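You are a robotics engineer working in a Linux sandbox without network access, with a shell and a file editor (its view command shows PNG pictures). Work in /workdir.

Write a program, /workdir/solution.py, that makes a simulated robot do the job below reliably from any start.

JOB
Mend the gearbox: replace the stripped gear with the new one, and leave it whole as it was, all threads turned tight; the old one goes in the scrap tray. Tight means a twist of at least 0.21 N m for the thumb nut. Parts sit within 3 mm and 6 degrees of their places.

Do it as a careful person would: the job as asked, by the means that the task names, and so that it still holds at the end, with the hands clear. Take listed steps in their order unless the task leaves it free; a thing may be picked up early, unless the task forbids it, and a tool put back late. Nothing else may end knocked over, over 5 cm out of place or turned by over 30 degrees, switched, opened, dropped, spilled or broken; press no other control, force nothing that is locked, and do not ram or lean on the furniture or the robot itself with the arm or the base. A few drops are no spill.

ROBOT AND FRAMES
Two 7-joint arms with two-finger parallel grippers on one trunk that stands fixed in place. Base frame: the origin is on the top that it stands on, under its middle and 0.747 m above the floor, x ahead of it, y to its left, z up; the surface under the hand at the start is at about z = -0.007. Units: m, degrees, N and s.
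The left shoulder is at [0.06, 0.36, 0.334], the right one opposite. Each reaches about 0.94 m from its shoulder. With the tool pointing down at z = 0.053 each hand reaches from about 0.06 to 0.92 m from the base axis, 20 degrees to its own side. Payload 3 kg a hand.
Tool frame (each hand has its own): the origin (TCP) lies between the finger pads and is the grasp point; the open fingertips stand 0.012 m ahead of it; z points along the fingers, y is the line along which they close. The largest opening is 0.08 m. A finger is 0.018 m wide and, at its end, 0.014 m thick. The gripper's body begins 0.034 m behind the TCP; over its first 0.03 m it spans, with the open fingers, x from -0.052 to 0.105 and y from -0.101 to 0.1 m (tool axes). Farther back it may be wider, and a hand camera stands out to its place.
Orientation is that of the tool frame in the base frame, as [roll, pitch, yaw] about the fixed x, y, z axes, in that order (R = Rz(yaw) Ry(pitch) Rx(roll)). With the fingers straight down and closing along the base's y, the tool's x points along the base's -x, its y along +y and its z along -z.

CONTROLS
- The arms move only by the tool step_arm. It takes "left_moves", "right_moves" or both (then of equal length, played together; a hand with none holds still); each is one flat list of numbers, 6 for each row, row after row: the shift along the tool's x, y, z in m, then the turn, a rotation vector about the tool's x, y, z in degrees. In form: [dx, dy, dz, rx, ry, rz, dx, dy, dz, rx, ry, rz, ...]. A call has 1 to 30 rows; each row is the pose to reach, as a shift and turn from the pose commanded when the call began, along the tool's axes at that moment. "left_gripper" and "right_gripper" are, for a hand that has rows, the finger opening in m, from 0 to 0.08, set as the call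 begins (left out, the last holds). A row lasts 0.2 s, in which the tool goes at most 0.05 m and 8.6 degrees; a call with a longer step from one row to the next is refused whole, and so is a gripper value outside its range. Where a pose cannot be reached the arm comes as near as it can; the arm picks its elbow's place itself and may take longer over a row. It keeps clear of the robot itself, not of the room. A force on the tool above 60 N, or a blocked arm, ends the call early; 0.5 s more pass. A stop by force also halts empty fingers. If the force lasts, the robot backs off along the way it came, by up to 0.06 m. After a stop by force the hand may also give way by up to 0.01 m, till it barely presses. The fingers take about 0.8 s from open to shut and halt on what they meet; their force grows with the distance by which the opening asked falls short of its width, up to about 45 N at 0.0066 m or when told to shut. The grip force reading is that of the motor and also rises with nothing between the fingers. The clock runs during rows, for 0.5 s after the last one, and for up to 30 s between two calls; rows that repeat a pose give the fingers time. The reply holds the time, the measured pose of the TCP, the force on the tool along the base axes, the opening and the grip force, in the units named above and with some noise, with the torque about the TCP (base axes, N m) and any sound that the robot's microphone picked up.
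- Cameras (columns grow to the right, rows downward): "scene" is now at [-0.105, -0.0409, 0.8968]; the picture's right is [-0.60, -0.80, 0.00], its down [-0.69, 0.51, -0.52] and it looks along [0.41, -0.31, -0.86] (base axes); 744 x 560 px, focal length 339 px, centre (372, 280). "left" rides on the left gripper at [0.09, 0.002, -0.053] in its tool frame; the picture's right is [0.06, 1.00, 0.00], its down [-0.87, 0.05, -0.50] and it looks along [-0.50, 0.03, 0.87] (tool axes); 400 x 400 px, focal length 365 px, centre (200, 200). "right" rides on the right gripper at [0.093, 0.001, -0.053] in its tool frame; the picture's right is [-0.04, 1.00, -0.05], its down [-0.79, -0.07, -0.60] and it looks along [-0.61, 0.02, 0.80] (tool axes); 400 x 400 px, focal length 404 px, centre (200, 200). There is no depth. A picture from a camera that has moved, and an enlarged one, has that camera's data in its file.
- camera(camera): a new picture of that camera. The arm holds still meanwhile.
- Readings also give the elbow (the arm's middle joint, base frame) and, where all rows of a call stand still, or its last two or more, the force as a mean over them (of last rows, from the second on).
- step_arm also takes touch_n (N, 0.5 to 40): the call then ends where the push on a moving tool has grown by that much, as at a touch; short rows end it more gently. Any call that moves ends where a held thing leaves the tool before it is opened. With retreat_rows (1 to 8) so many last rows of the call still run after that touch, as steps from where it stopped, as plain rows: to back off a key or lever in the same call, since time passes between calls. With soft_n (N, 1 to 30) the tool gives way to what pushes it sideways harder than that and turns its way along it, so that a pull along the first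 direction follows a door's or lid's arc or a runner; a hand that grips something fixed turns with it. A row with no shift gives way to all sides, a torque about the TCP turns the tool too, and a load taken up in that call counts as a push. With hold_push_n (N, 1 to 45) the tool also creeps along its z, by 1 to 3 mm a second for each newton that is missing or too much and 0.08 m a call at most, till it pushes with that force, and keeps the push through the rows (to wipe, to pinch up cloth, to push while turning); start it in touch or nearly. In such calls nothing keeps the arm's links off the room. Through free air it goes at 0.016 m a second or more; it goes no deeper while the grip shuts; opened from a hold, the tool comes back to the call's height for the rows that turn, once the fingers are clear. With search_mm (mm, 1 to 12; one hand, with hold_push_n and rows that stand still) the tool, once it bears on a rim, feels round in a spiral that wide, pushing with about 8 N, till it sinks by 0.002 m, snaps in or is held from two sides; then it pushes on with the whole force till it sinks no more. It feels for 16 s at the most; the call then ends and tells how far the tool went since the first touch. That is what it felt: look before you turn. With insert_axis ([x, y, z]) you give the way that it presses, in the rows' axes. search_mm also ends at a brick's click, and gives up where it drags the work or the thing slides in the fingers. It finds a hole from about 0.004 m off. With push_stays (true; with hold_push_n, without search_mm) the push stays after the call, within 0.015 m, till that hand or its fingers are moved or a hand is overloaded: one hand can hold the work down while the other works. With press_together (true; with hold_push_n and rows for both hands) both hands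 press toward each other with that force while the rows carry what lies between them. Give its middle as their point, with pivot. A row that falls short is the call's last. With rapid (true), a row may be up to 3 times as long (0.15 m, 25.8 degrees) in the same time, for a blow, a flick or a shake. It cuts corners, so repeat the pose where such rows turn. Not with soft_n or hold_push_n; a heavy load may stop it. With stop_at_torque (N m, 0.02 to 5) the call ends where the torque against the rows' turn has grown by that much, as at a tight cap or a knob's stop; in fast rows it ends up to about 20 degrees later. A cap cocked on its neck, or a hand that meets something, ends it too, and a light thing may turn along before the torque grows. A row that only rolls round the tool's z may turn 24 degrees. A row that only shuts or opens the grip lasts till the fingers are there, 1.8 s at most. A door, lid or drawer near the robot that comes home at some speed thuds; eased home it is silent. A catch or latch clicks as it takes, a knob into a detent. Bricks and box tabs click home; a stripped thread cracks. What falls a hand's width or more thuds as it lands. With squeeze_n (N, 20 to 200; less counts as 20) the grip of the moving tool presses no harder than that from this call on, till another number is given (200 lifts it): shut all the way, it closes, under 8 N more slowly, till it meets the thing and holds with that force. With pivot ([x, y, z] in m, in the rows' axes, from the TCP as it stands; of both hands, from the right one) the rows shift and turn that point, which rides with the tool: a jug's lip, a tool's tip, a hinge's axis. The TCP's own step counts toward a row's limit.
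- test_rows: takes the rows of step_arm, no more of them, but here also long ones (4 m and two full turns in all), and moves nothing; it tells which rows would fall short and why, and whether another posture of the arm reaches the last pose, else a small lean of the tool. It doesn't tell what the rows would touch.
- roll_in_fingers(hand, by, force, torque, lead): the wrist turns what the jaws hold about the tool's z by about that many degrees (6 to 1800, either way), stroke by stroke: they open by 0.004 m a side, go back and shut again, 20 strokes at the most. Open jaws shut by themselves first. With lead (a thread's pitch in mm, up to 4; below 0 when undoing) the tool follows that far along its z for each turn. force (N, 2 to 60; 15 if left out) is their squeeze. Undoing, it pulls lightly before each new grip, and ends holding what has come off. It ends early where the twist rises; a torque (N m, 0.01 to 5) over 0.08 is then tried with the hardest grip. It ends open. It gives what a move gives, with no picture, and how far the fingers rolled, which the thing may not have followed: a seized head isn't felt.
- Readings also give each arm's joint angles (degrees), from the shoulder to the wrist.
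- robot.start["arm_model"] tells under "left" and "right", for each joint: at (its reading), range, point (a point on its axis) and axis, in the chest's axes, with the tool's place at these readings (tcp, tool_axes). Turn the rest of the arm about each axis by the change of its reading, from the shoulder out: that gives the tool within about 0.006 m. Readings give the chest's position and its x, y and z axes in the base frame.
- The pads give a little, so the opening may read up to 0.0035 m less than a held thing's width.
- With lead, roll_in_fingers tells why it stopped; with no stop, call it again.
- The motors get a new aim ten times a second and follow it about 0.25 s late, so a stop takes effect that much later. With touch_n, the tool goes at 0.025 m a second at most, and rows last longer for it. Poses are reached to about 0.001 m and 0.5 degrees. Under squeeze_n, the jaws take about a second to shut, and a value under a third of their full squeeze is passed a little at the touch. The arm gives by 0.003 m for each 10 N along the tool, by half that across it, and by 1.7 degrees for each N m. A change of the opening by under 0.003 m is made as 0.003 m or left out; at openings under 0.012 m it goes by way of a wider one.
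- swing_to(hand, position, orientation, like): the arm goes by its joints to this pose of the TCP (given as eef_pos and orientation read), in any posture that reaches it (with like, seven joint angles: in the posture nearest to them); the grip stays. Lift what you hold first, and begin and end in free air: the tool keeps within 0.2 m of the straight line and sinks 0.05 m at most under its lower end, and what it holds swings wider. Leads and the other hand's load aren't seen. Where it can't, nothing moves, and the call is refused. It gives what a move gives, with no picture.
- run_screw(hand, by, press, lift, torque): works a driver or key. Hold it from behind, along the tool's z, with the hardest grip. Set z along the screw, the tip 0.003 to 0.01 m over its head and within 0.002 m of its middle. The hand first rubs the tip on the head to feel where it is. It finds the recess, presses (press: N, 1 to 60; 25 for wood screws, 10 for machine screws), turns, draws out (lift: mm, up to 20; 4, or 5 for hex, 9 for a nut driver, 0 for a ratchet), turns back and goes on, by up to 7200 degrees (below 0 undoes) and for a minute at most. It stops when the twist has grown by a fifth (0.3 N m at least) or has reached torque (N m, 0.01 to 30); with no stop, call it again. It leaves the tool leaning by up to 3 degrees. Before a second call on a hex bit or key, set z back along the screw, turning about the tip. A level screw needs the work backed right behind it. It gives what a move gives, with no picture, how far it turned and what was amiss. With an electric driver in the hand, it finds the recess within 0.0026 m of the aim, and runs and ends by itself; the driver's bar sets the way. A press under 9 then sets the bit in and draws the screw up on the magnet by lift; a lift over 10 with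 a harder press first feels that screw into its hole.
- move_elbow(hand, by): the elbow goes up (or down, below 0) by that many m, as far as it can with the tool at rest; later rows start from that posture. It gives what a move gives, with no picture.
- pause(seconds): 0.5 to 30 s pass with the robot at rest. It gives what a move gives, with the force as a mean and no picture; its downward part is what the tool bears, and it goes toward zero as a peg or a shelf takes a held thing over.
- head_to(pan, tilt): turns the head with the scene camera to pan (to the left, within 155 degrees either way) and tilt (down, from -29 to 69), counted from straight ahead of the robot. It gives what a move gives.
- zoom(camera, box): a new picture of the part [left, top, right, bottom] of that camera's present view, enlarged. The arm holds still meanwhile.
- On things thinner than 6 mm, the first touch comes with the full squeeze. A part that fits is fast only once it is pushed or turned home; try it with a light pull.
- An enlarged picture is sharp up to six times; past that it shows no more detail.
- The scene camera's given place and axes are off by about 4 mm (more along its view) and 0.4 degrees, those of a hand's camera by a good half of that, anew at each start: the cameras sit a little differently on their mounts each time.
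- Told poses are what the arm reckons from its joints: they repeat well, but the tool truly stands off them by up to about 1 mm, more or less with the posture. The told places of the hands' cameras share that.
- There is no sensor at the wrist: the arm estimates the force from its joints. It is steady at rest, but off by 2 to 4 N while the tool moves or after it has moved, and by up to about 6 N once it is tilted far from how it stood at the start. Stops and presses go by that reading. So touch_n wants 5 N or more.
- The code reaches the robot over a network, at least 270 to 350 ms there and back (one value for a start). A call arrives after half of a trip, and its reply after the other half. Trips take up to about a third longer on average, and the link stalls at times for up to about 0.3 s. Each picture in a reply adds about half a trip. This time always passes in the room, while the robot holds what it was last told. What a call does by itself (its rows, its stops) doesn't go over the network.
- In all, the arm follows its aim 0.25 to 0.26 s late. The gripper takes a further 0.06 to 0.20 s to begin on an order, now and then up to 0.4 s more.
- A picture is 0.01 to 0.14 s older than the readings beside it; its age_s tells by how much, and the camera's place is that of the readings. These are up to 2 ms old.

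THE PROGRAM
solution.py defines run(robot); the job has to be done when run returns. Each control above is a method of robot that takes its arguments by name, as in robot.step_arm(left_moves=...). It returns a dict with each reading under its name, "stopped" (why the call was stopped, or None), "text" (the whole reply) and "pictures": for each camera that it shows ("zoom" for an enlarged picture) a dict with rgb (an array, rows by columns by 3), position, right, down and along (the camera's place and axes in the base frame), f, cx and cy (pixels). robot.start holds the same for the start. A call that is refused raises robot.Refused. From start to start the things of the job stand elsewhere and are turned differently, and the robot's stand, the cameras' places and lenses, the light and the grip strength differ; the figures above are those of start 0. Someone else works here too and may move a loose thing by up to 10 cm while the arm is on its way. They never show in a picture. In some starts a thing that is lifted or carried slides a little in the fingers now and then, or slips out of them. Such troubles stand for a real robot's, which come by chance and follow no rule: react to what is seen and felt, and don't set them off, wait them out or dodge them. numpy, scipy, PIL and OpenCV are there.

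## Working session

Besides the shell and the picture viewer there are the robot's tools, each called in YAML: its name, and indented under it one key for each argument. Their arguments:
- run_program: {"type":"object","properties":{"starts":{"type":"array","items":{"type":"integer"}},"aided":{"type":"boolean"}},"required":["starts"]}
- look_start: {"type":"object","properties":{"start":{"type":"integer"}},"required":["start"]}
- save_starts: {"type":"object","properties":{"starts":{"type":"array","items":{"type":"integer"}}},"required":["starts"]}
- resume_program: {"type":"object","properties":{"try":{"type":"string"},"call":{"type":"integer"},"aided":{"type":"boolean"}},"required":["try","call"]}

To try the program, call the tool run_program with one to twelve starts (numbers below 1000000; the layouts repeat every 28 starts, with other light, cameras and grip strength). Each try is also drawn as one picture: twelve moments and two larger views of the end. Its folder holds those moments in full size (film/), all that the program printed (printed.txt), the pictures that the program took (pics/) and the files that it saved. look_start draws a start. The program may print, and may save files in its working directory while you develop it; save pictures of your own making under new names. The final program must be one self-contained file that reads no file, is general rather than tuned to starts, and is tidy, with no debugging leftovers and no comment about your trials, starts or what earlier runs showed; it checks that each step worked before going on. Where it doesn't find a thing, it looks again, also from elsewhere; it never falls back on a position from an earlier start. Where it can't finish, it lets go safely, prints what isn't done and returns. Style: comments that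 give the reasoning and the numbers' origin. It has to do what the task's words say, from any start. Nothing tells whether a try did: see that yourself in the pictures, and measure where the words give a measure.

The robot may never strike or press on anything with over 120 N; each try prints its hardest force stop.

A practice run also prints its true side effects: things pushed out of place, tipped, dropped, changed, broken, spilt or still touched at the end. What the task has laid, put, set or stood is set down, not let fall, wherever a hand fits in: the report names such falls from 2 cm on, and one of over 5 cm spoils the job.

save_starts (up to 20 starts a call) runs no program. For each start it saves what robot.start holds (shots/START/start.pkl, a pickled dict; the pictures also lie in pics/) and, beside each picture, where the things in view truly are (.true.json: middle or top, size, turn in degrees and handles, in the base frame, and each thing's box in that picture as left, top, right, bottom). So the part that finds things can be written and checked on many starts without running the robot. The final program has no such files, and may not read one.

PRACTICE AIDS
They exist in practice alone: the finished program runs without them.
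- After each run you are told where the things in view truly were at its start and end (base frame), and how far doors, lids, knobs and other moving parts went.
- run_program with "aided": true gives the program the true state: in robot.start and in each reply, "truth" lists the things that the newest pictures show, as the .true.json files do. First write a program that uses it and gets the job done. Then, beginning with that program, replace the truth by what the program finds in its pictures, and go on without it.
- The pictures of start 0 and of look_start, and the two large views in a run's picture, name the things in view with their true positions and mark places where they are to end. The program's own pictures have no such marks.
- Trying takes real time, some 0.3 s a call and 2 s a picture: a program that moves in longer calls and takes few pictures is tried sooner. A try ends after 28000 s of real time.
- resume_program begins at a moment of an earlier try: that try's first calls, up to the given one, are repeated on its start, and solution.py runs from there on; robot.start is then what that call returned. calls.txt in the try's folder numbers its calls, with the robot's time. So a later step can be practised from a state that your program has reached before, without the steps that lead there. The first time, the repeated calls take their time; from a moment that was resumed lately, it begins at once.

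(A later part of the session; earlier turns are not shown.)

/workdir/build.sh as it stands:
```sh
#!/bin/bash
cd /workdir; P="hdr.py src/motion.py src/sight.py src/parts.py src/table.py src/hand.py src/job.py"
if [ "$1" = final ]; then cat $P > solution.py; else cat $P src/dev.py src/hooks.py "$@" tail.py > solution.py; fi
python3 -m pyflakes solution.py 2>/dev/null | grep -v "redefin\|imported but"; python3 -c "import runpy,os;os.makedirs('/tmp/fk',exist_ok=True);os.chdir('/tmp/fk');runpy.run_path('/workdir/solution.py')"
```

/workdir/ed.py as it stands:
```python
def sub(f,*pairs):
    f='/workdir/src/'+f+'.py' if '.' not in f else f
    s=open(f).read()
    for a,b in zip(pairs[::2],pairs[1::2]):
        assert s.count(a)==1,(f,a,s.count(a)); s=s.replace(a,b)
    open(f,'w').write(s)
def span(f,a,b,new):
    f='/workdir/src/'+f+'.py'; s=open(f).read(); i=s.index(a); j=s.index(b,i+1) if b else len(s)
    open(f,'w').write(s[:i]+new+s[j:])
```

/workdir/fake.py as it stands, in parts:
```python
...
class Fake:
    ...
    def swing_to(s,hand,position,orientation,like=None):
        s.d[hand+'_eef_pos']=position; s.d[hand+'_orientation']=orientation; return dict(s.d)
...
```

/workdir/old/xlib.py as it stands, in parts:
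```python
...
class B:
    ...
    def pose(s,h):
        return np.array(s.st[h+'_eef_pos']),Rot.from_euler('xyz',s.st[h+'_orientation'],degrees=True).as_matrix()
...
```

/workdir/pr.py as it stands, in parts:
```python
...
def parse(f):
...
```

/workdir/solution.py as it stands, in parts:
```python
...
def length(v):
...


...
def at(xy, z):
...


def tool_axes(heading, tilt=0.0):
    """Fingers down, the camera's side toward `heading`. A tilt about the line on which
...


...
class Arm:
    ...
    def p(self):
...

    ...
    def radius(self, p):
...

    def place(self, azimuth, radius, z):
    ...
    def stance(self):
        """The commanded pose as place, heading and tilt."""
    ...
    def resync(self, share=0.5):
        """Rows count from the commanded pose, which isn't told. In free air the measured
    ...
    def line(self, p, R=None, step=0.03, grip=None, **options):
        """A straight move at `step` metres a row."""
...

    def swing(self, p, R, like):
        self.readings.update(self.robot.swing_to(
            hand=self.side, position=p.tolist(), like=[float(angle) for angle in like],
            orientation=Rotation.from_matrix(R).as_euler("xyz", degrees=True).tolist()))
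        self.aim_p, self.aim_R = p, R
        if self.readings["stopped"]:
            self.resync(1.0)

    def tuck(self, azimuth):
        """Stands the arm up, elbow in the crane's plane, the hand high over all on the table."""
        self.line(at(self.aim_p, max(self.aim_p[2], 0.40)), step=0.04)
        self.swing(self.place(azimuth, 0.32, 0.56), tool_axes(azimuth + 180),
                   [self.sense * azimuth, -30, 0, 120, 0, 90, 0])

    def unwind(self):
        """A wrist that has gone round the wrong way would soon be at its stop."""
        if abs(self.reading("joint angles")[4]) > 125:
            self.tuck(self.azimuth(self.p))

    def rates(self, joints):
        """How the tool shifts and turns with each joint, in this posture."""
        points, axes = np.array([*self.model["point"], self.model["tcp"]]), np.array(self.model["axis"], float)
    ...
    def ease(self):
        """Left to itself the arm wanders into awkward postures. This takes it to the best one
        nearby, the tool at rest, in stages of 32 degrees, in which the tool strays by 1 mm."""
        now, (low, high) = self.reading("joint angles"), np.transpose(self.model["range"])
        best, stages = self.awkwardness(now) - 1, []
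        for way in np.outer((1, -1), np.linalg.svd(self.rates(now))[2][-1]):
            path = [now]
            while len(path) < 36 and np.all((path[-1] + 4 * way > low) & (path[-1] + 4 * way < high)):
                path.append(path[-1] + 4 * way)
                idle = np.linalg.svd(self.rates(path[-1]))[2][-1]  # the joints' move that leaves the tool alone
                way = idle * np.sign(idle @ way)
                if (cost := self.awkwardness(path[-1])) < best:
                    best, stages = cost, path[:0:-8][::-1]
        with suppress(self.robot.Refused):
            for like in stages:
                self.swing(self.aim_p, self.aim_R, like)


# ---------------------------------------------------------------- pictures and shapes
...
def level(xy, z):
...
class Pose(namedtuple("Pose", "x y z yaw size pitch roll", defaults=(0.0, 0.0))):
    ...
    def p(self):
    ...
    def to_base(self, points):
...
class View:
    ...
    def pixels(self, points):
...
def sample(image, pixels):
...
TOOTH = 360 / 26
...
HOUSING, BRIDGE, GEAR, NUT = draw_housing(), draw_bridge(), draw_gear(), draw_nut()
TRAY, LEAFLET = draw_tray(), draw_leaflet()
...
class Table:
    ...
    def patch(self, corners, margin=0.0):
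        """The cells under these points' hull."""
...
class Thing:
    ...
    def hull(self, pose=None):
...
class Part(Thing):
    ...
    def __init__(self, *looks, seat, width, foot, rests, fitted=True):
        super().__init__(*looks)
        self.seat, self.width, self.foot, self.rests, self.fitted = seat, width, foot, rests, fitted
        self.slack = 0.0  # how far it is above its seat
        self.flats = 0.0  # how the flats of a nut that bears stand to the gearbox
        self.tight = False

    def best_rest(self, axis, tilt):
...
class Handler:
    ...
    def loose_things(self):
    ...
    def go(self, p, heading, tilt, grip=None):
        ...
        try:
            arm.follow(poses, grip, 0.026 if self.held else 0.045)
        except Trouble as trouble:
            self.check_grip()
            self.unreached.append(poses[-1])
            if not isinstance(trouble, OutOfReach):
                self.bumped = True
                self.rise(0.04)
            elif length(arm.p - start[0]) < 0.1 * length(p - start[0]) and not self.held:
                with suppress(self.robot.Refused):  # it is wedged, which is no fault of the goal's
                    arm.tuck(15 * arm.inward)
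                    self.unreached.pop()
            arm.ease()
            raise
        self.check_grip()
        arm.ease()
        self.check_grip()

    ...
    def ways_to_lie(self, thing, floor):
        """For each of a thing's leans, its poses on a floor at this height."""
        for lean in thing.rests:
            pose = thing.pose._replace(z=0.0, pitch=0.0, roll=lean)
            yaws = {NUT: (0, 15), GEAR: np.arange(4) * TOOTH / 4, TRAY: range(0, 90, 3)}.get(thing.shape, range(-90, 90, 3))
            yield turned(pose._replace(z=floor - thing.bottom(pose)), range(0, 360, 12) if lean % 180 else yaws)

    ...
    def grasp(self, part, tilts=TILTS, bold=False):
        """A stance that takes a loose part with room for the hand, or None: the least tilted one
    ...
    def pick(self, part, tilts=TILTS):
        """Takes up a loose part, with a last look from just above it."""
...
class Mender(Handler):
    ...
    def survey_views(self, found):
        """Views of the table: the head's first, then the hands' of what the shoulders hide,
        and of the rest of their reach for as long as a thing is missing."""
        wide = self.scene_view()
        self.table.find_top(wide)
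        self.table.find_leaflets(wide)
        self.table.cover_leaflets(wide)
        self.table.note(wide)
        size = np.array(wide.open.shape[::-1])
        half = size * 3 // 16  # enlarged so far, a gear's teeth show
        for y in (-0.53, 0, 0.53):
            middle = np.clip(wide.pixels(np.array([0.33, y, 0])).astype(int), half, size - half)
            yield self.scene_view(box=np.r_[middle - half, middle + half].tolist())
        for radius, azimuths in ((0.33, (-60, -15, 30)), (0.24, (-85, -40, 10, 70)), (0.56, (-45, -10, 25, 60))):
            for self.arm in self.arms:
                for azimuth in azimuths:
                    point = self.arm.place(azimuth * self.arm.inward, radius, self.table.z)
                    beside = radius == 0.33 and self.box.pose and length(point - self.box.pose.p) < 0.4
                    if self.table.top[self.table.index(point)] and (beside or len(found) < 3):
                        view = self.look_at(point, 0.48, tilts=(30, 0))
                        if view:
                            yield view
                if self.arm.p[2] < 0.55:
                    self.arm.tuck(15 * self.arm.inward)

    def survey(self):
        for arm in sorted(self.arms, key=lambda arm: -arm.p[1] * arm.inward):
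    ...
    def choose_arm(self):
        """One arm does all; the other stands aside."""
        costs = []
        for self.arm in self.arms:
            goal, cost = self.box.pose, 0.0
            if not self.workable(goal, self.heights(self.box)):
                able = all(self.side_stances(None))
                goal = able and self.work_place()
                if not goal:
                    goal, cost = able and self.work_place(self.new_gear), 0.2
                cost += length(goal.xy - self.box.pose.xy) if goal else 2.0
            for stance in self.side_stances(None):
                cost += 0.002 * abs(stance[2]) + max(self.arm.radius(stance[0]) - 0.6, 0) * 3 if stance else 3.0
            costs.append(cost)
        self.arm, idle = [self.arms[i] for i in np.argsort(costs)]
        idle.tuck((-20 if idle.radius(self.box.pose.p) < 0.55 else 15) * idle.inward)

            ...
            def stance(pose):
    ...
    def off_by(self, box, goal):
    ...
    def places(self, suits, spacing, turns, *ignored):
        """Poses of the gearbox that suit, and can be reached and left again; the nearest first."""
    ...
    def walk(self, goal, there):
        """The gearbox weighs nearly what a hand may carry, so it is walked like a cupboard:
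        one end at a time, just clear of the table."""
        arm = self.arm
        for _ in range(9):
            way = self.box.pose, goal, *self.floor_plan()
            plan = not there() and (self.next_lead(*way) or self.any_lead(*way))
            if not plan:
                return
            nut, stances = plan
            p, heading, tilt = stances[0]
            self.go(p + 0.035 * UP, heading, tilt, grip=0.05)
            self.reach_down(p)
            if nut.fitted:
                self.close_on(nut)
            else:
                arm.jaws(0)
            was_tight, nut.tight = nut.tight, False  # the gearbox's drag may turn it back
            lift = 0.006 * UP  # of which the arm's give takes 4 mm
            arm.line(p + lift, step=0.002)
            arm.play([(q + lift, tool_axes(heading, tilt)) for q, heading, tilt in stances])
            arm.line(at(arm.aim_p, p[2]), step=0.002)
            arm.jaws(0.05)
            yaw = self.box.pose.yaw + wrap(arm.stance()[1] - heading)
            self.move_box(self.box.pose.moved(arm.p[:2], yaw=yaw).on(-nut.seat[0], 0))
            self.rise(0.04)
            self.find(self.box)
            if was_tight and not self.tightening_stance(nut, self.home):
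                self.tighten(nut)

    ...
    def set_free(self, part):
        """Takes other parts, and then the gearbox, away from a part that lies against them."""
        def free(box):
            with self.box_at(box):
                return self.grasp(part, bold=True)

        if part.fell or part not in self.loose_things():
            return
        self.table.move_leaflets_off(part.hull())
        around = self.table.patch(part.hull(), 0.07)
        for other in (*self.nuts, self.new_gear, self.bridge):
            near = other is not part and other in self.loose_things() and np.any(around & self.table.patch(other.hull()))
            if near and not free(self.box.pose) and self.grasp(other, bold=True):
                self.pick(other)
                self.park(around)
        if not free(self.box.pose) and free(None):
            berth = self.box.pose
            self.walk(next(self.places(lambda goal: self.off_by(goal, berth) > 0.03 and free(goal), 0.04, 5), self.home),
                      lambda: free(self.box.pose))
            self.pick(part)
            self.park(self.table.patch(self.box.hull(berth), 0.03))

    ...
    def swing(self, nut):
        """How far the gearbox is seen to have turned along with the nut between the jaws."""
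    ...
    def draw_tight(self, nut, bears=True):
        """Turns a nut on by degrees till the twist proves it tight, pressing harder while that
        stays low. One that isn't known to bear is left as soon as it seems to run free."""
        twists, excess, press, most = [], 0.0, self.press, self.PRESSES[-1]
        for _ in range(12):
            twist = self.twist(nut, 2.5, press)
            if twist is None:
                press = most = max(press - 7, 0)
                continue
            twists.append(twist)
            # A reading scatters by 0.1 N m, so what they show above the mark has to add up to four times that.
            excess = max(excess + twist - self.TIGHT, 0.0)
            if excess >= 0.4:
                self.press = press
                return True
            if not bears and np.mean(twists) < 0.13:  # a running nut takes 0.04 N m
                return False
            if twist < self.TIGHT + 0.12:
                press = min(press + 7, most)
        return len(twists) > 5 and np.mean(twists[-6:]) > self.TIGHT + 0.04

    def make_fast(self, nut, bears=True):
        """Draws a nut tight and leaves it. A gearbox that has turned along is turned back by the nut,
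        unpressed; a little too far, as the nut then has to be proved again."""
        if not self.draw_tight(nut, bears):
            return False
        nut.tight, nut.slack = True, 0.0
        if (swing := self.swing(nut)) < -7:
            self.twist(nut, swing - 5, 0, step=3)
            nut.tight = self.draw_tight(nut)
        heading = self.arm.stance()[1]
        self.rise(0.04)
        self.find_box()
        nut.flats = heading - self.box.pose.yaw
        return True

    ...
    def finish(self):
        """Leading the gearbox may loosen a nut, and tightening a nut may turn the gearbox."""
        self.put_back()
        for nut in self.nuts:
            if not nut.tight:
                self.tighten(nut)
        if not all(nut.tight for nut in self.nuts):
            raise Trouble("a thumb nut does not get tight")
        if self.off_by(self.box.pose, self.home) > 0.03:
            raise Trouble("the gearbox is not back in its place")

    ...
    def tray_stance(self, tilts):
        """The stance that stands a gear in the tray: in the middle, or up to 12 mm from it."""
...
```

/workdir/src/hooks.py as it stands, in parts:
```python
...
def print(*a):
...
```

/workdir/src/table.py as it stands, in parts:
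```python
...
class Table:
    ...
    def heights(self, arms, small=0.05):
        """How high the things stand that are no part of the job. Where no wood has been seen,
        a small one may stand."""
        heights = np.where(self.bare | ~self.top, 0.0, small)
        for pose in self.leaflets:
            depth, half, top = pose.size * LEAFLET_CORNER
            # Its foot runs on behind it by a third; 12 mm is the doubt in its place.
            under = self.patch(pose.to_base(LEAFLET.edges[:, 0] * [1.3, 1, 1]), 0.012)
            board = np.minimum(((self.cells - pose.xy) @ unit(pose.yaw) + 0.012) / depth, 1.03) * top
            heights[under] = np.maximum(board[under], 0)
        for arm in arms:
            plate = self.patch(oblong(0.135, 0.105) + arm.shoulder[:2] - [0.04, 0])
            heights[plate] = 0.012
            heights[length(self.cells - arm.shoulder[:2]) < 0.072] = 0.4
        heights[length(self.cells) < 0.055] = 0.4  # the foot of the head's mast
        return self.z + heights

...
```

```bash
cd /workdir && cat hdr.py src/sight.py src/parts.py
```

```text
"""Mends the gearbox: both thumb nuts and the bridge come off, the stripped gear goes in the
scrap tray, the new one on its shaft, and bridge and nuts go back on, turned tight.

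Things are found by laying drawings of them on the edges in the pictures. Every step is
checked by sight or touch, and is begun anew, with a fresh look, if it went wrong.
"""
from collections import namedtuple
from contextlib import contextmanager, suppress
from functools import lru_cache
from itertools import islice, product

import cv2
import numpy as np
from scipy import ndimage
from scipy.spatial.transform import Rotation


# ---------------------------------------------------------------- pictures and shapes

def circle(radius, x=0.0, corners=24, phase=0.0):
    return radius * unit(phase + np.arange(corners) * 360 / corners) + [x, 0]


def oblong(half_x, half_y):
    return np.array([[1, -1], [1, 1], [-1, 1], [-1, -1]]) * [half_x, half_y]


def level(xy, z):
    return np.c_[xy, np.broadcast_to(z, len(xy))]


def grid(centre, reach, step):
    line = np.arange(-round(reach / step), round(reach / step) + 1) * step
    points = np.stack(np.meshgrid(line, line), axis=-1).reshape(-1, 2)
    return points[length(points) <= reach + step / 2] + centre[:2]


@lru_cache(1000)
def axes_of(roll, pitch, yaw):
    return turn("xyz", [roll, pitch, yaw])


class Pose(namedtuple("Pose", "x y z yaw size pitch roll", defaults=(0.0, 0.0))):
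    """Where the middle of a thing's underside is; size scales its drawing."""

    @property
    def p(self):
        return np.array(self[:3])

    @property
    def xy(self):
        return np.array(self[:2])

    @property
    def R(self):
        return axes_of(self.roll, self.pitch, self.yaw)

    @property
    def lean(self):
        return np.degrees(np.arccos(np.clip(self.R[2, 2], -1, 1)))

    def to_base(self, points):
        return self.size * np.asarray(points) @ self.R.T + self.p

    def moved(self, p, **others):
        return self._replace(**dict(zip("xyz", p)), **others)

    def with_axes(self, R):
        pitch = np.degrees(np.arcsin(np.clip(-R[2, 0], -1, 1)))
        return self._replace(yaw=bearing(R[:, 0]), pitch=pitch, roll=bearing(R[2, ::-1]))

    def on(self, x, z):
        """The pose of a part that sits at this place of the drawing."""
        return self.moved(self.to_base([x, 0, z]))


class Shape:
    """A thing's drawing: points along its edges, and the convex solids that can hide them."""

    def __init__(self, spacing=0.002):
        self.spacing, self.solids = spacing, []
        self.edges = np.zeros((0, 4, 3))  # point, direction, normals of the faces that meet there
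        self.crease = np.zeros(0, bool)  # an edge that is no crease shows only in outline

    def edge(self, a, b, face, other_face, crease=True):
        n = max(1, round(length(b - a) / self.spacing))
        rows = [[a + (b - a) * (i + 0.5) / n, (b - a) / length(b - a), face, other_face] for i in range(n)]
        self.edges = np.concatenate([self.edges, rows])
        self.crease = np.r_[self.crease, [crease] * n]

    def mark(self, outline, z, face=UP):
        corners = level(outline, z)
        for a, b in zip(corners, np.roll(corners, -1, axis=0)):
            self.edge(a, b, face, face)
        return self

    def prism(self, outline, low, high, drawn=True):
        ends = np.roll(outline, -1, axis=0)
        sides = np.cross(level(ends - outline, 0), UP)
        sides /= length(sides)[:, None]
        self.solids.append((np.r_[sides, [UP, -UP]], np.r_[np.sum(sides[:, :2] * outline, axis=1), high, -low]))
        for i in range(len(outline) if drawn else 0):
            self.edge(at(outline[i], high), at(ends[i], high), sides[i], UP)
            self.edge(at(outline[i], low), at(ends[i], low), sides[i], -UP)
            self.edge(at(outline[i], low), at(outline[i], high), sides[i], sides[i - 1], len(outline) == 4)
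        return self

    def add(self, part, x=0.0, z=0.0, drawn=True):
        shift = np.array([x, 0, z])
        if drawn:
            self.edges = np.concatenate([self.edges, part.edges + np.outer([1, 0, 0, 0], shift)])
            self.crease = np.r_[self.crease, part.crease]
        self.solids += [(normals, offsets + normals @ shift) for normals, offsets in part.solids]
        return self

    def hides(self, pose, points, eye):
        points, eye = [(q - pose.p) @ pose.R / pose.size for q in (points, eye)]
        hidden = np.zeros(len(points), bool)
        for normals, offsets in self.solids:
            outside = points @ normals.T - offsets + 0.0002  # shrunk, so as not to hide its own edges
            slope = (eye - points) @ normals.T + 1e-12
            enters = np.where(slope < 0, -outside / slope, 0).max(axis=1)
            leaves = np.where(slope > 0, -outside / slope, 1).min(axis=1)
            hidden |= enters < leaves
        return hidden

    def in_sight(self, pose, eye):
        """Points and directions, in the drawing, of the edges that show from there."""
        ray = (eye - pose.p) @ pose.R / pose.size - self.edges[:, 0]
        facing = (np.einsum("nfk,nk->nf", self.edges[:, 2:], ray) > 0).sum(axis=1)
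        edges = self.edges[np.where(self.crease, facing > 0, facing == 1)]
        edges = edges[~self.hides(pose, pose.to_base(edges[:, 0]), eye)]
        return edges[:, 0], edges[:, 1]


class View:
    """A picture and its camera. `mount` corrects the told place and axes of a hand
    camera, in the axes `tool` of its hand."""

    def __init__(self, picture, tool=np.eye(3), mount=np.zeros(6)):
        self.told_eye = np.array(picture["position"])
        self.told_axes = np.array([picture[name] for name in ("right", "down", "along")])
        self.f, self.middle = picture["f"], np.array([picture["cx"], picture["cy"]]) - 0.5
        self.tool = tool
        self.remount(mount)
        self.rgb = cv2.GaussianBlur(np.float32(picture["rgb"]), (0, 0), 0.8)
        self.open = np.zeros(self.rgb.shape[:2], np.float32)
        self.open[3:-3, 3:-3] = 1
        # Slopes count against the brightness around them, so that shade doesn't matter;
        # the 25 grey levels keep the grain down in the dark.
        around = cv2.GaussianBlur(self.rgb, (0, 0), 4) + 25
        self.slopes = [cv2.Sobel(self.rgb, -1, *way) / 8 / around for way in ((1, 0), (0, 1))]

    def remount(self, mount):
        self.eye = self.told_eye + self.tool @ mount[:3]
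        self.axes = self.told_axes @ Rotation.from_rotvec(self.tool @ mount[3:], degrees=True).as_matrix().T

    def pixels(self, points):
        local = (points - self.eye) @ self.axes.T
        return self.middle + self.f * local[..., :2] / np.maximum(local[..., 2:], 0.01)

    def zoom(self, point):
        """Pixels to the metre at this point."""
        return self.f / max((point - self.eye) @ self.axes[2], 0.02)

    def cover(self, corners):
        """Strikes out the part of the picture behind these points' hull."""
        cv2.fillConvexPoly(self.open, cv2.convexHull(np.int32(self.pixels(corners))), 0)

    def shows(self, points):
        return sample(self.open, self.pixels(points)) > 0.5

    def grain(self, blur):
        """Cosine and sine of twice the edges' direction, fading where there is no edge."""
        gx, gy = self.slopes
        xx, yy, xy = [cv2.GaussianBlur((a * b).sum(axis=2), (0, 0), blur) for a, b in ((gx, gx), (gy, gy), (gx, gy))]
        return np.dstack([xx - yy, 2 * xy]) * (self.open / (xx + yy + FAINT ** 2 / max(blur, 1)))[..., None]


FAINT = 0.05  # a slope per pixel between that of wood grain and that of a real edge


def sample(image, pixels):
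    flat = np.float32(pixels).reshape(-1, 2)
    block = np.resize(flat, (len(flat) // 1024 + 1, 1024, 2))  # remap takes no long rows
    values = cv2.remap(image, block, None, cv2.INTER_LINEAR)
    return values.reshape(-1, *image.shape[2:])[:len(flat)].reshape(pixels.shape[:-1] + image.shape[2:])


def outline(shape, pose, view):
    """The edges that face a view: their points in the drawing, pixels and normals there."""
    points, ways = shape.in_sight(pose, view.eye)
    pixels = view.pixels(pose.to_base(points))
    along = view.pixels(pose.to_base(points + 1e-4 * ways)) - pixels
    return points, pixels, along[:, ::-1] * [1, -1] / (length(along)[:, None] + 1e-12)


def nearest_edges(view, pixels, normals, reach):
    """How far along each normal the likeliest edge lies, and how clear it is (0 to 1)."""
    steps = np.arange(-np.ceil(reach) - 1, np.ceil(reach) + 2)
    line = pixels[:, None] + steps[:, None] * normals[:, None]
    gx, gy = [sample(slope, line) for slope in view.slopes]
    nx, ny = normals.T[:, :, None, None]
    across, along = length(gx * nx + gy * ny), length(gx * ny - gy * nx)
    before, here, after = across[:, :-2], across[:, 1:-1], across[:, 2:]
    clear = here ** 2 / (here ** 2 + 3 * along[:, 1:-1] ** 2 + FAINT ** 2) * ((here >= before) & (here > after))
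    best = np.arange(len(pixels)), np.argmax(clear * np.exp(-(steps[1:-1] / reach) ** 2), axis=1)
    bend = np.minimum(before[best] - 2 * here[best] + after[best], -1e-9)
    return steps[1:-1][best[1]] + np.clip((before[best] - after[best]) / bend / 2, -0.5, 0.5), clear[best]


def match(shape, pose, view, reach):
    points, pixels, normals = outline(shape, pose, view)
    shown = sample(view.open, pixels) > 0.5
    reach = np.clip(reach * view.zoom(pose.p), 1.5, 25)
    offsets, clear = nearest_edges(view, pixels[shown], normals[shown], reach)
    return points[shown], pixels[shown], normals[shown], offsets, clear, reach


def hits(shape, pose, view):
    """How well a picture shows each edge point where the pose puts it (0 to 1), and its normal."""
    _, _, normals, offsets, clear, reach = match(shape, pose, view, 0.001)
    return clear * np.exp(-(offsets / reach / 0.7) ** 2), normals


def likeness(shape, pose, views):
    """The share of a drawing's edges that the pictures show."""
    found = np.concatenate([hits(shape, pose, view)[0] for view in views])
    return found.sum() / max(len(found), 0.4 * len(shape.in_sight(pose, views[-1].eye)[0]), 1)


def by_direction(normals):
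    """Weights for means over the edge points that run one way, for each of eight ways."""
    weights = (normals @ unit(np.arange(0, 180, 22.5)).T) ** 4
    return weights / (weights.sum(axis=0) + 2)


def strict_likeness(shape, pose, views):
    """For a part that may lie anywhere and anyhow, when a few parallel lines would pass for
    it: most views have to show its edges whichever way they run. On the part itself the
    worst way scores a fifth less than the whole."""
    scores = []
    for view in views:
        found, normals = hits(shape, pose, view)
        scores.append(min(1.2 * np.min(found @ by_direction(normals)), likeness(shape, pose, [view])))
    return np.median(scores)


def fit(shape, pose, views, doubt, reach=0.004, mount=None):
    """Moves a drawing onto the edges in the pictures. `doubt` names the pose's free
    numbers and how far off each may be. A camera's `mount` is fitted along, in place."""
    spread = np.r_[list(doubt.values()), [] if mount is None else [0.004] * 3 + [0.25] * 3]
    prior = np.r_[[getattr(pose, name) for name in doubt], np.zeros(len(spread) - len(doubt))]
    x = np.r_[np.zeros(len(doubt)), [] if mount is None else mount] / spread

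    def adopt(x):
        values = prior + x * spread
        if mount is not None:
            mount[:] = values[len(doubt):]
            for view in views:
                view.remount(mount)
        return pose._replace(**dict(zip(doubt, values)))

    def shifts(x, matches):
        now = adopt(x)
        return np.concatenate([np.sum((view.pixels(now.to_base(points)) - pixels) * normals, axis=1)
                               for view, (points, pixels, normals, *_) in zip(views, matches)])

    for reach in np.r_[np.geomspace(reach, 0.001, 6), 0.001]:
        matches = [match(shape, adopt(x), view, reach) for view in views]
        offsets, clear = [np.concatenate([m[i] for m in matches]) for i in (3, 4)]
        scatter = np.concatenate([np.full(len(m[0]), m[5] / 2.5) for m in matches])
        J = np.transpose([shifts(x + 0.01 * e, matches) / 0.01 for e in np.eye(len(x))])
        step = np.zeros(len(x))
        for _ in range(4):
            # Points along one edge err together, so ten of them count as one.
            weights = 0.1 * clear / (1 + ((offsets - J @ step) / scatter) ** 2) ** 1.5
            step = np.linalg.solve(J.T * weights @ J + np.eye(len(x)), J.T @ (weights * offsets) - x)
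        x += step
    return adopt(x)


def search(shape, poses, spots, step, view, count=3, strict=False):
    """Tries a drawing in each of the poses on each of the spots, which lie `step` apart;
    gives the best few that are not on one another, each with its score."""
    spots = spots[view.shows(level(spots, poses[0].z))]
    if not len(spots):
        return []
    grain = view.grain(max(0.8, 0.5 * step * view.zoom(at(spots.mean(axis=0), poses[0].z))))
    scores = np.zeros((len(poses), len(spots)))
    # Over a patch a third of the camera's height wide, the same edges face the camera.
    patches = np.unique(np.round(spots / (view.eye[2] - poses[0].z) * 3), axis=0, return_inverse=True)[1].ravel()
    for patch in range(patches.max() + 1):
        here = spots[patches == patch]
        for i, pose in enumerate(poses):
            pose = pose.moved(here.mean(axis=0))
            points, _, normals = outline(shape, pose, view)
            some = np.linspace(0, len(points) - 1, min(len(points), 90)).astype(int)
            pixels = view.pixels(pose.to_base(points[some]) + level(here - pose.xy, 0)[:, None])
            wanted = unit(2 * bearing(normals[some].T))
            agree = np.einsum("snk,nk->sn", sample(grain, pixels), wanted)
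            scores[i, patches == patch] = (agree @ by_direction(normals[some])).min(1) if strict else agree.mean(1)
    found = []
    while len(found) < count and scores.max() > 0:
        i, j = np.unravel_index(scores.argmax(), scores.shape)
        found.append((scores[i, j], poses[i].moved(spots[j])))
        scores[:, length(spots - spots[j]) < 4 * step] = 0
    return found


# ---------------------------------------------------------------- the parts
# Drawings of the middle size, in metres, with heights from each thing's underside and
# x toward the big gear. The pictures give each thing's size as a factor on these.

STUD_X, STUD_TOP = 0.076, 0.094
SHAFT_X, SHAFT_TOP, STEP_X = 0.0212, 0.076, -0.0154
HOUSING_TOP, GEAR_SEAT, BRIDGE_SEAT, NUT_SEAT = 0.0342, 0.0453, 0.0685, 0.0809
TOOTH = 360 / 26
TRAY_FLOOR, TRAY_RIM = 0.004, 0.027


def draw_housing():
    shape = Shape(0.004).prism(oblong(0.0947, 0.0447), 0, HOUSING_TOP)
    for x in (-STUD_X, STUD_X):
        shape.prism(circle(0.0068, x, 16), HOUSING_TOP, BRIDGE_SEAT)
        shape.prism(circle(0.004, x, 12), BRIDGE_SEAT, STUD_TOP - 0.002)  # less the pointed ends
    shape.prism(circle(0.008, SHAFT_X, 16), HOUSING_TOP, GEAR_SEAT)
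    for x in (SHAFT_X, STEP_X):
        shape.prism(circle(0.003, x, 10), GEAR_SEAT, SHAFT_TOP - 0.003)
    for radius, top in ((0.0235, 0.045), (0.011, 0.056), (0.006, 0.066)):  # the black step gear
        shape.prism(circle(radius, STEP_X, 10), HOUSING_TOP, top, drawn=False)
    return shape


def draw_bridge():
    top = NUT_SEAT - BRIDGE_SEAT
    shape = Shape(0.003).prism(oblong(0.09, 0.0131), 0, top)
    for x, radius in ((-STUD_X, 0.0047), (STUD_X, 0.0047), (SHAFT_X, 0.0036), (STEP_X, 0.0036)):
        shape.mark(circle(radius, x, 14), top)
    return shape.add(ARROW)


def draw_gear():
    shape = Shape().prism(circle(0.0236, 0, 26), 0, 0.0078, drawn=False).prism(circle(0.01), 0.0078, 0.0213)
    shape.mark(circle(0.0032, 0, 16), 0.0213).mark(circle(0.0032, 0, 16), 0, -UP)
    for angle in (np.arange(26) + 0.5) * TOOTH:
        R = turn("z", angle)
        for side, z, face in ((1, 0.0078, UP), (-1, 0.0078, UP), (1, 0, -UP), (-1, 0, -UP)):
            shape.edge(R @ [0.0236, side * 0.0017, z], R @ [0.0274, side * 0.001, z], face, face)
    return shape


def draw_nut():
    shape = Shape().prism(circle(0.0151, 0, 12), 0.005, 0.0156).prism(circle(0.009, 0, 16), 0, 0.005)
    return shape.mark(circle(0.0043, 0, 16), 0.0156).mark(circle(0.0043, 0, 16), 0, -UP)


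def draw_tray():
    """All of one colour, it shows well only in outline."""
    shape = Shape(0.004)
    for angle in range(0, 360, 90):
        R = turn("z", angle)
        for half, z, face in ((0.055, TRAY_RIM, UP), (0.05, 0, -UP)):
            shape.edge(R @ [half, -0.045, z], R @ [half, 0.045, z], R @ [1, 0, -0.18], face, crease=False)
    return shape


def draw_leaflet():
    """A board that leans back, along x, from its lower edge."""
    shape = Shape(0.01)
    corners = np.array([[0, -1, 0], [0, 1, 0], [1, 1, 1], [1, -1, 1]]) * LEAFLET_CORNER
    for a, b in zip(corners, np.roll(corners, -1, axis=0)):
        shape.edge(a, b, UP, UP)
    return shape


LEAFLET_CORNER = np.array([0.152, 0.21, 0.264])
ARROW = Shape(0.003).mark(np.array([[0.0418, -0.007], [0.054, 0], [0.0418, 0.007]]), NUT_SEAT - BRIDGE_SEAT)
HOUSING, BRIDGE, GEAR, NUT = draw_housing(), draw_bridge(), draw_gear(), draw_nut()
TRAY, LEAFLET = draw_tray(), draw_leaflet()
WHOLE = (Shape().add(HOUSING).prism(circle(0.027, SHAFT_X, 12), GEAR_SEAT, GEAR_SEAT + 0.008, drawn=False)
         .add(BRIDGE, 0, BRIDGE_SEAT).add(NUT, STUD_X, NUT_SEAT).add(NUT, -STUD_X, NUT_SEAT))
```

```bash
cd /workdir && PYTHONPATH=/workdir python3 - <<'E'
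from ed import *
span('motion', '    def swing(self, p, R, like):', '    def unwind(self):', '''    def swing(self, p, R, like):
        """Goes to a pose by the joints; tells whether there was a way."""
        try:
            self.readings.update(self.robot.swing_to(
                hand=self.side, position=p.tolist(), like=[float(angle) for angle in like],
                orientation=Rotation.from_matrix(R).as_euler("xyz", degrees=True).tolist()))
        except self.robot.Refused:
            return False
        self.aim_p, self.aim_R = p, R
        if self.readings["stopped"]:
            self.resync(1.0)
        return True

    def tuck(self, inward=15):
        """Stands the arm up, elbow in the crane's plane, the hand high over all on the table."""
        azimuth = inward * self.inward
        self.line(at(self.aim_p, max(self.aim_p[2], 0.40)), step=0.04)
        return self.swing(self.place(azimuth, 0.32, 0.56), tool_axes(azimuth + 180),
                          [self.sense * azimuth, -30, 0, 120, 0, 90, 0])

''')
sub('motion', '''        with suppress(self.robot.Refused):
            for like in stages:
                self.swing(self.aim_p, self.aim_R, like)
''', '''        for like in stages:
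            if not self.swing(self.aim_p, self.aim_R, like):
                break
''', '''step=0.04)
        return self.swing(''', '''step=0.04)
        self.resync(1.0)
        return self.swing(''')
sub('hand', '''            elif length(arm.p - start[0]) < 0.1 * length(p - start[0]) and not self.held:
                with suppress(self.robot.Refused):  # it is wedged, which is no fault of the goal's
                    arm.tuck(15 * arm.inward)
                    self.unreached.pop()
''', '''            elif length(arm.p - start[0]) < 0.1 * length(p - start[0]) and not self.held and arm.tuck():
                self.unreached.pop()  # the arm was wedged, which is no fault of the goal's
''', '''        self.tight = False
''', '''        self.tightness = 0.0  # the twist that a nut was proved to hold, or else 0
''')
sub('job', '''                    self.arm.tuck(15 * self.arm.inward)

    def survey''', '''                    self.arm.tuck()

    def survey''', '''            arm.tuck(15 * arm.inward)
''', '''            arm.tuck()
''', '''idle.tuck((-20 if idle.radius(self.box.pose.p) < 0.55 else 15) * idle.inward)''', '''idle.tuck(-20 if idle.radius(self.box.pose.p) < 0.55 else 15)''',
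'''        with suppress(self.robot.Refused):
            self.arm.tuck(15 * self.arm.inward)
        print("Not done: " + "; ".join(step[0] for step in steps) if steps else "The gearbox is mended.")
''', '''        self.arm.tuck()
        if steps:
            print("Not done: " + "; ".join(step[0] for step in steps))
        else:
            print(f"The gearbox is mended; its nuts took {first.tightness:.2f} and {second.tightness:.2f} N m.")
''', '''            was_tight, nut.tight = nut.tight, False  #''', '''            was_tight, nut.tightness = nut.tightness > 0, 0.0  #''',
'''        stays low. One that isn't known to bear is left as soon as it seems to run free."""
''', '''        stays low; tells that twist, or 0. One that isn't known to bear is left as soon as it
        seems to run free."""
''', '''                self.press = press
                return True
''', '''                self.press = press
                return twist
''', '''0.04 N m
                return False
''', '''0.04 N m
                return 0.0
''', '''        return len(twists) > 5 and np.mean(twists[-6:]) > self.TIGHT + 0.04
''', '''        twist = sum(twists[-6:]) / 6
        return twist if twist > self.TIGHT + 0.04 else 0.0
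''', '''        if not self.draw_tight(nut, bears):
            return False
        nut.tight, nut.slack = True, 0.0
''', '''        nut.tightness = self.draw_tight(nut, bears)
        if not nut.tightness:
            return False
        nut.slack = 0.0
''', '''            nut.tight = self.draw_tight(nut)
''', '''            nut.tightness = self.draw_tight(nut)
''', '''            if not nut.tight:
''', '''            if not nut.tightness:
''', '''all(nut.tight for''', '''all(nut.tightness for''')
E
grep -n "\.tight\b\|\.tuck(" src/*.py; sed -i 's/\[:60\])/[:70])/' src/hooks.py; ./build.sh final; python3 -m pyflakes solution.py; awk 'length>120' solution.py | cut -c1-140; wc solution.py; grep -n -i "start [0-9]\|trial\|debug\|earlier\|run [0-9]" solution.py; for d in runs/041_start124 runs/041_start132; do grep "twist\|draw_tight\|swing True" $d/log.txt | awk '$1>700' | tail -0; done; awk '$1>=701' runs/041_start124/log.txt | grep "twist\|draw_tight\|swing\|walk\|PRINT" | sed -E 's/T\(thumb nut \[[^]]*\] //; s/ t[0-9]+ / /' | cut -c1-60 | tr '\n' ';'
```

```text
src/hand.py:168:            elif length(arm.p - start[0]) < 0.1 * length(p - start[0]) and not self.held and arm.tuck():
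src/job.py:51:                    self.arm.tuck()
src/job.py:55:            arm.tuck()
src/job.py:85:        idle.tuck(-20 if idle.radius(self.box.pose.p) < 0.55 else 15)
src/job.py:892:        self.arm.tuck()
src/motion.py:238:            self.tuck(self.azimuth(self.p))
                inside, outside = [sample(paper, view.pixels(pose.to_base(middle + rim * scale) + level(facing, 0)[:, None]))
            yaws = {NUT: (0, 15), GEAR: np.arange(4) * TOOTH / 4, TRAY: range(0, 90, 3)}.get(thing.shape, range(-90, 90, 3))
        for end, distance, roll, tilt in ((-1, 0.13, -120, 0), (1, 0.13, -90, 0), (0, 0.33, -60, 35), (0, 0.17, -60, 35),
            near = other is not part and other in self.loose_things() and np.any(around & self.table.patch(other.hull()))
            self.walk(next(self.places(lambda goal: self.off_by(goal, berth) > 0.03 and free(goal), 0.04, 5), self.home),
            self.pick(gear, [tilt for tilt in self.TILTS if self.tray_stance([tilt - 2]) and self.tray_stance([tilt + 2])]
  2284  13353 113191 solution.py
723 walk 0.0043;737 walk 0.0024;744 twist 0.46 2.5 [30] y16.0 t0) -100;747 twist 0.2 2.5 [30] y14.0 t0) -102;750 twist 0.36 2.5 [30] y11.0 t0) -104;753 twist 0.22 2.5 [30] y9.0 t0) -106;753 draw_tight True 30;754 swing True -7.8 0.58 -106 261.3;757 twist -0.2 -12.8 [0] y21.0 t0) -94;760 twist 0.29 2.5 [30] y19.0 t0) -96;763 twist 0.41 2.5 [30] y16.0 t0) -98;766 twist 0.17 2.5 [30] y14.0 t0) -101;769 twist 0.62 2.5 [30] y11.0 t0) -103;769 draw_tight True 30;781 twist 0.4 2.5 [30] y-7.0 t0) -105;784 twist 0.36 2.5 [30] y-10.0 t0) -108;787 twist 0.36 2.5 [30] y-13.0 t0) -110;787 draw_tight True 30;788 swing True -7.7 0.47 -110 257.1;791 twist -0.37 -12.7 [0] y-1.0 t0) -99;794 twist 0.21 2.5 [30] y-3.0 t0) -102;797 twist -0.06 2.5 [30] y-6.0 t0) -104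;800 twist 0.02 2.5 [30] y-8.0 t0) -106;803 twist 0.43 2.5 [30] y-11.0 t0) -108;806 twist 0.26 2.5 [30] y-13.0 t0) -111;809 twist 0.41 2.5 [30] y-16.0 t0) -113;809 draw_tight True 30;812 PRINT Trouble in leaving the gearbox in its place, with ;851 walk 0.0013;858 twist 0.1 2.5 [30] y14.0 t0) -100;861 twist 0.13 2.5 [30] y11.0 t0) -102;864 twist -0.13 2.5 [30] y9.0 t0) -105;867 twist 0.39 2.5 [30] y6.0 t0) -107;870 twist 0.17 2.5 [30] y4.0 t0) -109;873 twist 0.39 2.5 [30] y1.0 t0) -111;876 twist 0.33 2.5 [30] y-1.0 t0) -114;876 draw_tight True 30;877 swing True -15.8 0.55 -114 261.9;880 twist 0.34 -20.8 [0] y19.0 t0) -94;883 twist 0.51 2.5 [30] y17.0 t0) -96;886 twist 0.7 2.5 [30] y15.0 t0) -98;886 draw_tight True 30;899 twist 0.49 2.5 [30] y-3.0 t0) -101;902 twist 0.44 2.5 [30] y-6.0 t0) -103;902 draw_tight True 30;903 swing False 0 0.51 -103 261.7;911 PRINT The gearbox is mended.;
python3.13: No module named pyflakes
```

```bash
cd /workdir && PYTHONPATH=/workdir python3 - <<'E'
from ed import *
sub('motion','self.tuck(self.azimuth(self.p))','self.tuck(self.azimuth(self.p) * self.inward)',
'''        """Stands the arm up, elbow in the crane's plane, the hand high over all on the table."""
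''','''        """Stands the arm up, turned so many degrees toward the other one: the elbow in the
        crane's plane, the hand high over all on the table."""
''')
sub('table','''                inside, outside = [sample(paper, view.pixels(pose.to_base(middle + rim * scale) + level(facing, 0)[:, None]))
                                   for scale in (0.93, 1.08)]
''','''                rims = [pose.to_base(middle + rim * scale) + level(facing, 0)[:, None] for scale in (0.93, 1.08)]
                inside, outside = [sample(paper, view.pixels(points)) for points in rims]
''')
sub('hand','''        for lean in thing.rests:
            pose = thing.pose._replace(z=0.0, pitch=0.0, roll=lean)
            yaws = {NUT: (0, 15), GEAR: np.arange(4) * TOOTH / 4, TRAY: range(0, 90, 3)}.get(thing.shape, range(-90, 90, 3))
''','''        yaws = {NUT: (0, 15), GEAR: np.arange(4) * TOOTH / 4, TRAY: range(0, 90, 3)}.get(thing.shape, range(-90, 90, 3))
        for lean in thing.rests:
            pose = thing.pose._replace(z=0.0, pitch=0.0, roll=lean)
''')
sub('job','''        for end, distance, roll, tilt in ((-1, 0.13, -120, 0), (1, 0.13, -90, 0), (0, 0.33, -60, 35), (0, 0.17, -60, 35),
                                          (-1, 0.14, 0, 40), (1, 0.14, 0, 40), (0, 0.28, 0, 40), (1, 0.3, 60, 35),
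                                          (-1, 0.13, 90, 0), (1, 0.13, 90, 0), (0, 0.33, 150, 0)):
''','''        for end, distance, roll, tilt in (
                (-1, 0.13, -120, 0), (1, 0.13, -90, 0), (0, 0.33, -60, 35), (0, 0.17, -60, 35),
                (-1, 0.14, 0, 40), (1, 0.14, 0, 40), (0, 0.28, 0, 40), (1, 0.3, 60, 35),
                (-1, 0.13, 90, 0), (1, 0.13, 90, 0), (0, 0.33, 150, 0)):
''','''        for other in (*self.nuts, self.new_gear, self.bridge):
            near = other is not part and other in self.loose_things() and np.any(around & self.table.patch(other.hull()))
            if near and not free(self.box.pose) and self.grasp(other, bold=True):
''','''        for other in (*self.nuts, self.new_gear, self.bridge):
            near = other in self.loose_things() and np.any(around & self.table.patch(other.hull()))
            if other is not part and near and not free(self.box.pose) and self.grasp(other, bold=True):
''','''            self.walk(next(self.places(lambda goal: self.off_by(goal, berth) > 0.03 and free(goal), 0.04, 5), self.home),
                      lambda: free(self.box.pose))
''','''            goals = self.places(lambda goal: self.off_by(goal, berth) > 0.03 and free(goal), 0.04, 5)
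            self.walk(next(goals, self.home), lambda: free(self.box.pose))
''','''            self.pick(gear, [tilt for tilt in self.TILTS if self.tray_stance([tilt - 2]) and self.tray_stance([tilt + 2])]
                      or [stance[2]])
''','''            safe = [tilt for tilt in self.TILTS if self.tray_stance([tilt - 2]) and self.tray_stance([tilt + 2])]
            self.pick(gear, safe or [stance[2]])
''')
E
./build.sh final; cat > lint.py <<'E'
import ast,collections,builtins
t=ast.parse(open('solution.py').read())
load=collections.Counter(); store={}
for n in ast.walk(t):
    if isinstance(n,ast.Name):
        if isinstance(n.ctx,ast.Load): load[n.id]+=1
        else: store[n.id]=n.lineno
    elif isinstance(n,ast.Attribute):
        if isinstance(n.ctx,ast.Load): load[n.attr]+=1
        else: store[n.attr]=n.lineno
    elif isinstance(n,(ast.FunctionDef,ast.ClassDef)): store[n.name]=n.lineno
    elif isinstance(n,ast.alias): store[n.asname or n.name]=0
    elif isinstance(n,ast.arg): store[n.arg]=n.lineno
print('unused',[(k,v) for k,v in store.items() if not load[k]])
print('undefined',{n.id for n in ast.walk(t) if isinstance(n,ast.Name) and n.id not in store and not hasattr(builtins,n.id)})
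print('self attrs',{n.attr for n in ast.walk(t) if isinstance(n,ast.Attribute) and isinstance(n.value,ast.Name) and n.value.id in('self','nut','part','arm','thing') and n.attr not in store})
for f in ast.walk(t):
    if isinstance(f,ast.FunctionDef):
        L={n.id for n in ast.walk(f) if isinstance(n,ast.Name) and isinstance(n.ctx,ast.Load)}
        S={n.id for n in ast.walk(f) if isinstance(n,ast.Name) and not isinstance(n.ctx,ast.Load)}|{a.arg for a in f.args.args}
        if S-L-{'_'}: print(f.name,S-L-{'_'})
E
python3 lint.py; awk 'length>120' solution.py | wc -l; cp -r src old/src_042
```

```text
unused [('run', 2285), ('_', 539)]
undefined {'trouble'}
self attrs {'_replace'}
heights {'half'}
ways_to_lie {'self'}
by_rim {'self'}
0
```

```bash
cd /workdir && ls runs | tail -3 && sed -i 's/depth, half, top = pose.size \* LEAFLET_CORNER/depth, _, top = pose.size * LEAFLET_CORNER/' src/table.py && ./build.sh final && python3 lint.py; grep -n "open(\|pickle\|truth\|log(" solution.py | cut -c1-120; grep -n "def tuck" -A9 solution.py; grep -n "def unwind" -A4 solution.py; tail -14 solution.py; rm -rf old/src_042; cp -r src old/src_042; md5sum solution.py
```

```text
041_start131
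041_start132
041_start133
unused [('run', 2285), ('_', 539)]
undefined {'trouble'}
self attrs {'_replace'}
ways_to_lie {'self'}
by_rim {'self'}
724:        red, green, blue = np.log(cv2.GaussianBlur(view.rgb, (0, 0), 0.8) + 4).transpose(2, 0, 1)
1750:        def way_is_open():
1756:        if not way_is_open():
242:    def tuck(self, inward=15):
243-        """Stands the arm up, turned so many degrees toward the other one: the elbow in the
244-        crane's plane, the hand high over all on the table."""
245-        azimuth = inward * self.inward
246-        self.line(at(self.aim_p, max(self.aim_p[2], 0.40)), step=0.04)
247-        self.resync(1.0)
248-        return self.swing(self.place(azimuth, 0.32, 0.56), tool_axes(azimuth + 180),
249-                          [self.sense * azimuth, -30, 0, 120, 0, 90, 0])
250-
251-    def unwind(self):
251:    def unwind(self):
252-        """A wrist that has gone round the wrong way would soon be at its stop."""
253-        if abs(self.reading("joint angles")[4]) > 125:
254-            self.tuck(self.azimuth(self.p) * self.inward)
255-
                 ("leaving the gearbox in its place, with its nuts tight", self.finish)]
        while steps and self.attempt(*steps[0]):
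            del steps[0]
        if steps and self.home:
            self.attempt("putting the gearbox back", self.put_back)
        self.arm.tuck()
        if steps:
            print("Not done: " + "; ".join(step[0] for step in steps))
        else:
            print(f"The gearbox is mended; its nuts took {first.tightness:.2f} and {second.tightness:.2f} N m.")


def run(robot):
    Mender(robot).mend()
eee6e0a459051618f3e7917c21e2e0f2  solution.py
```

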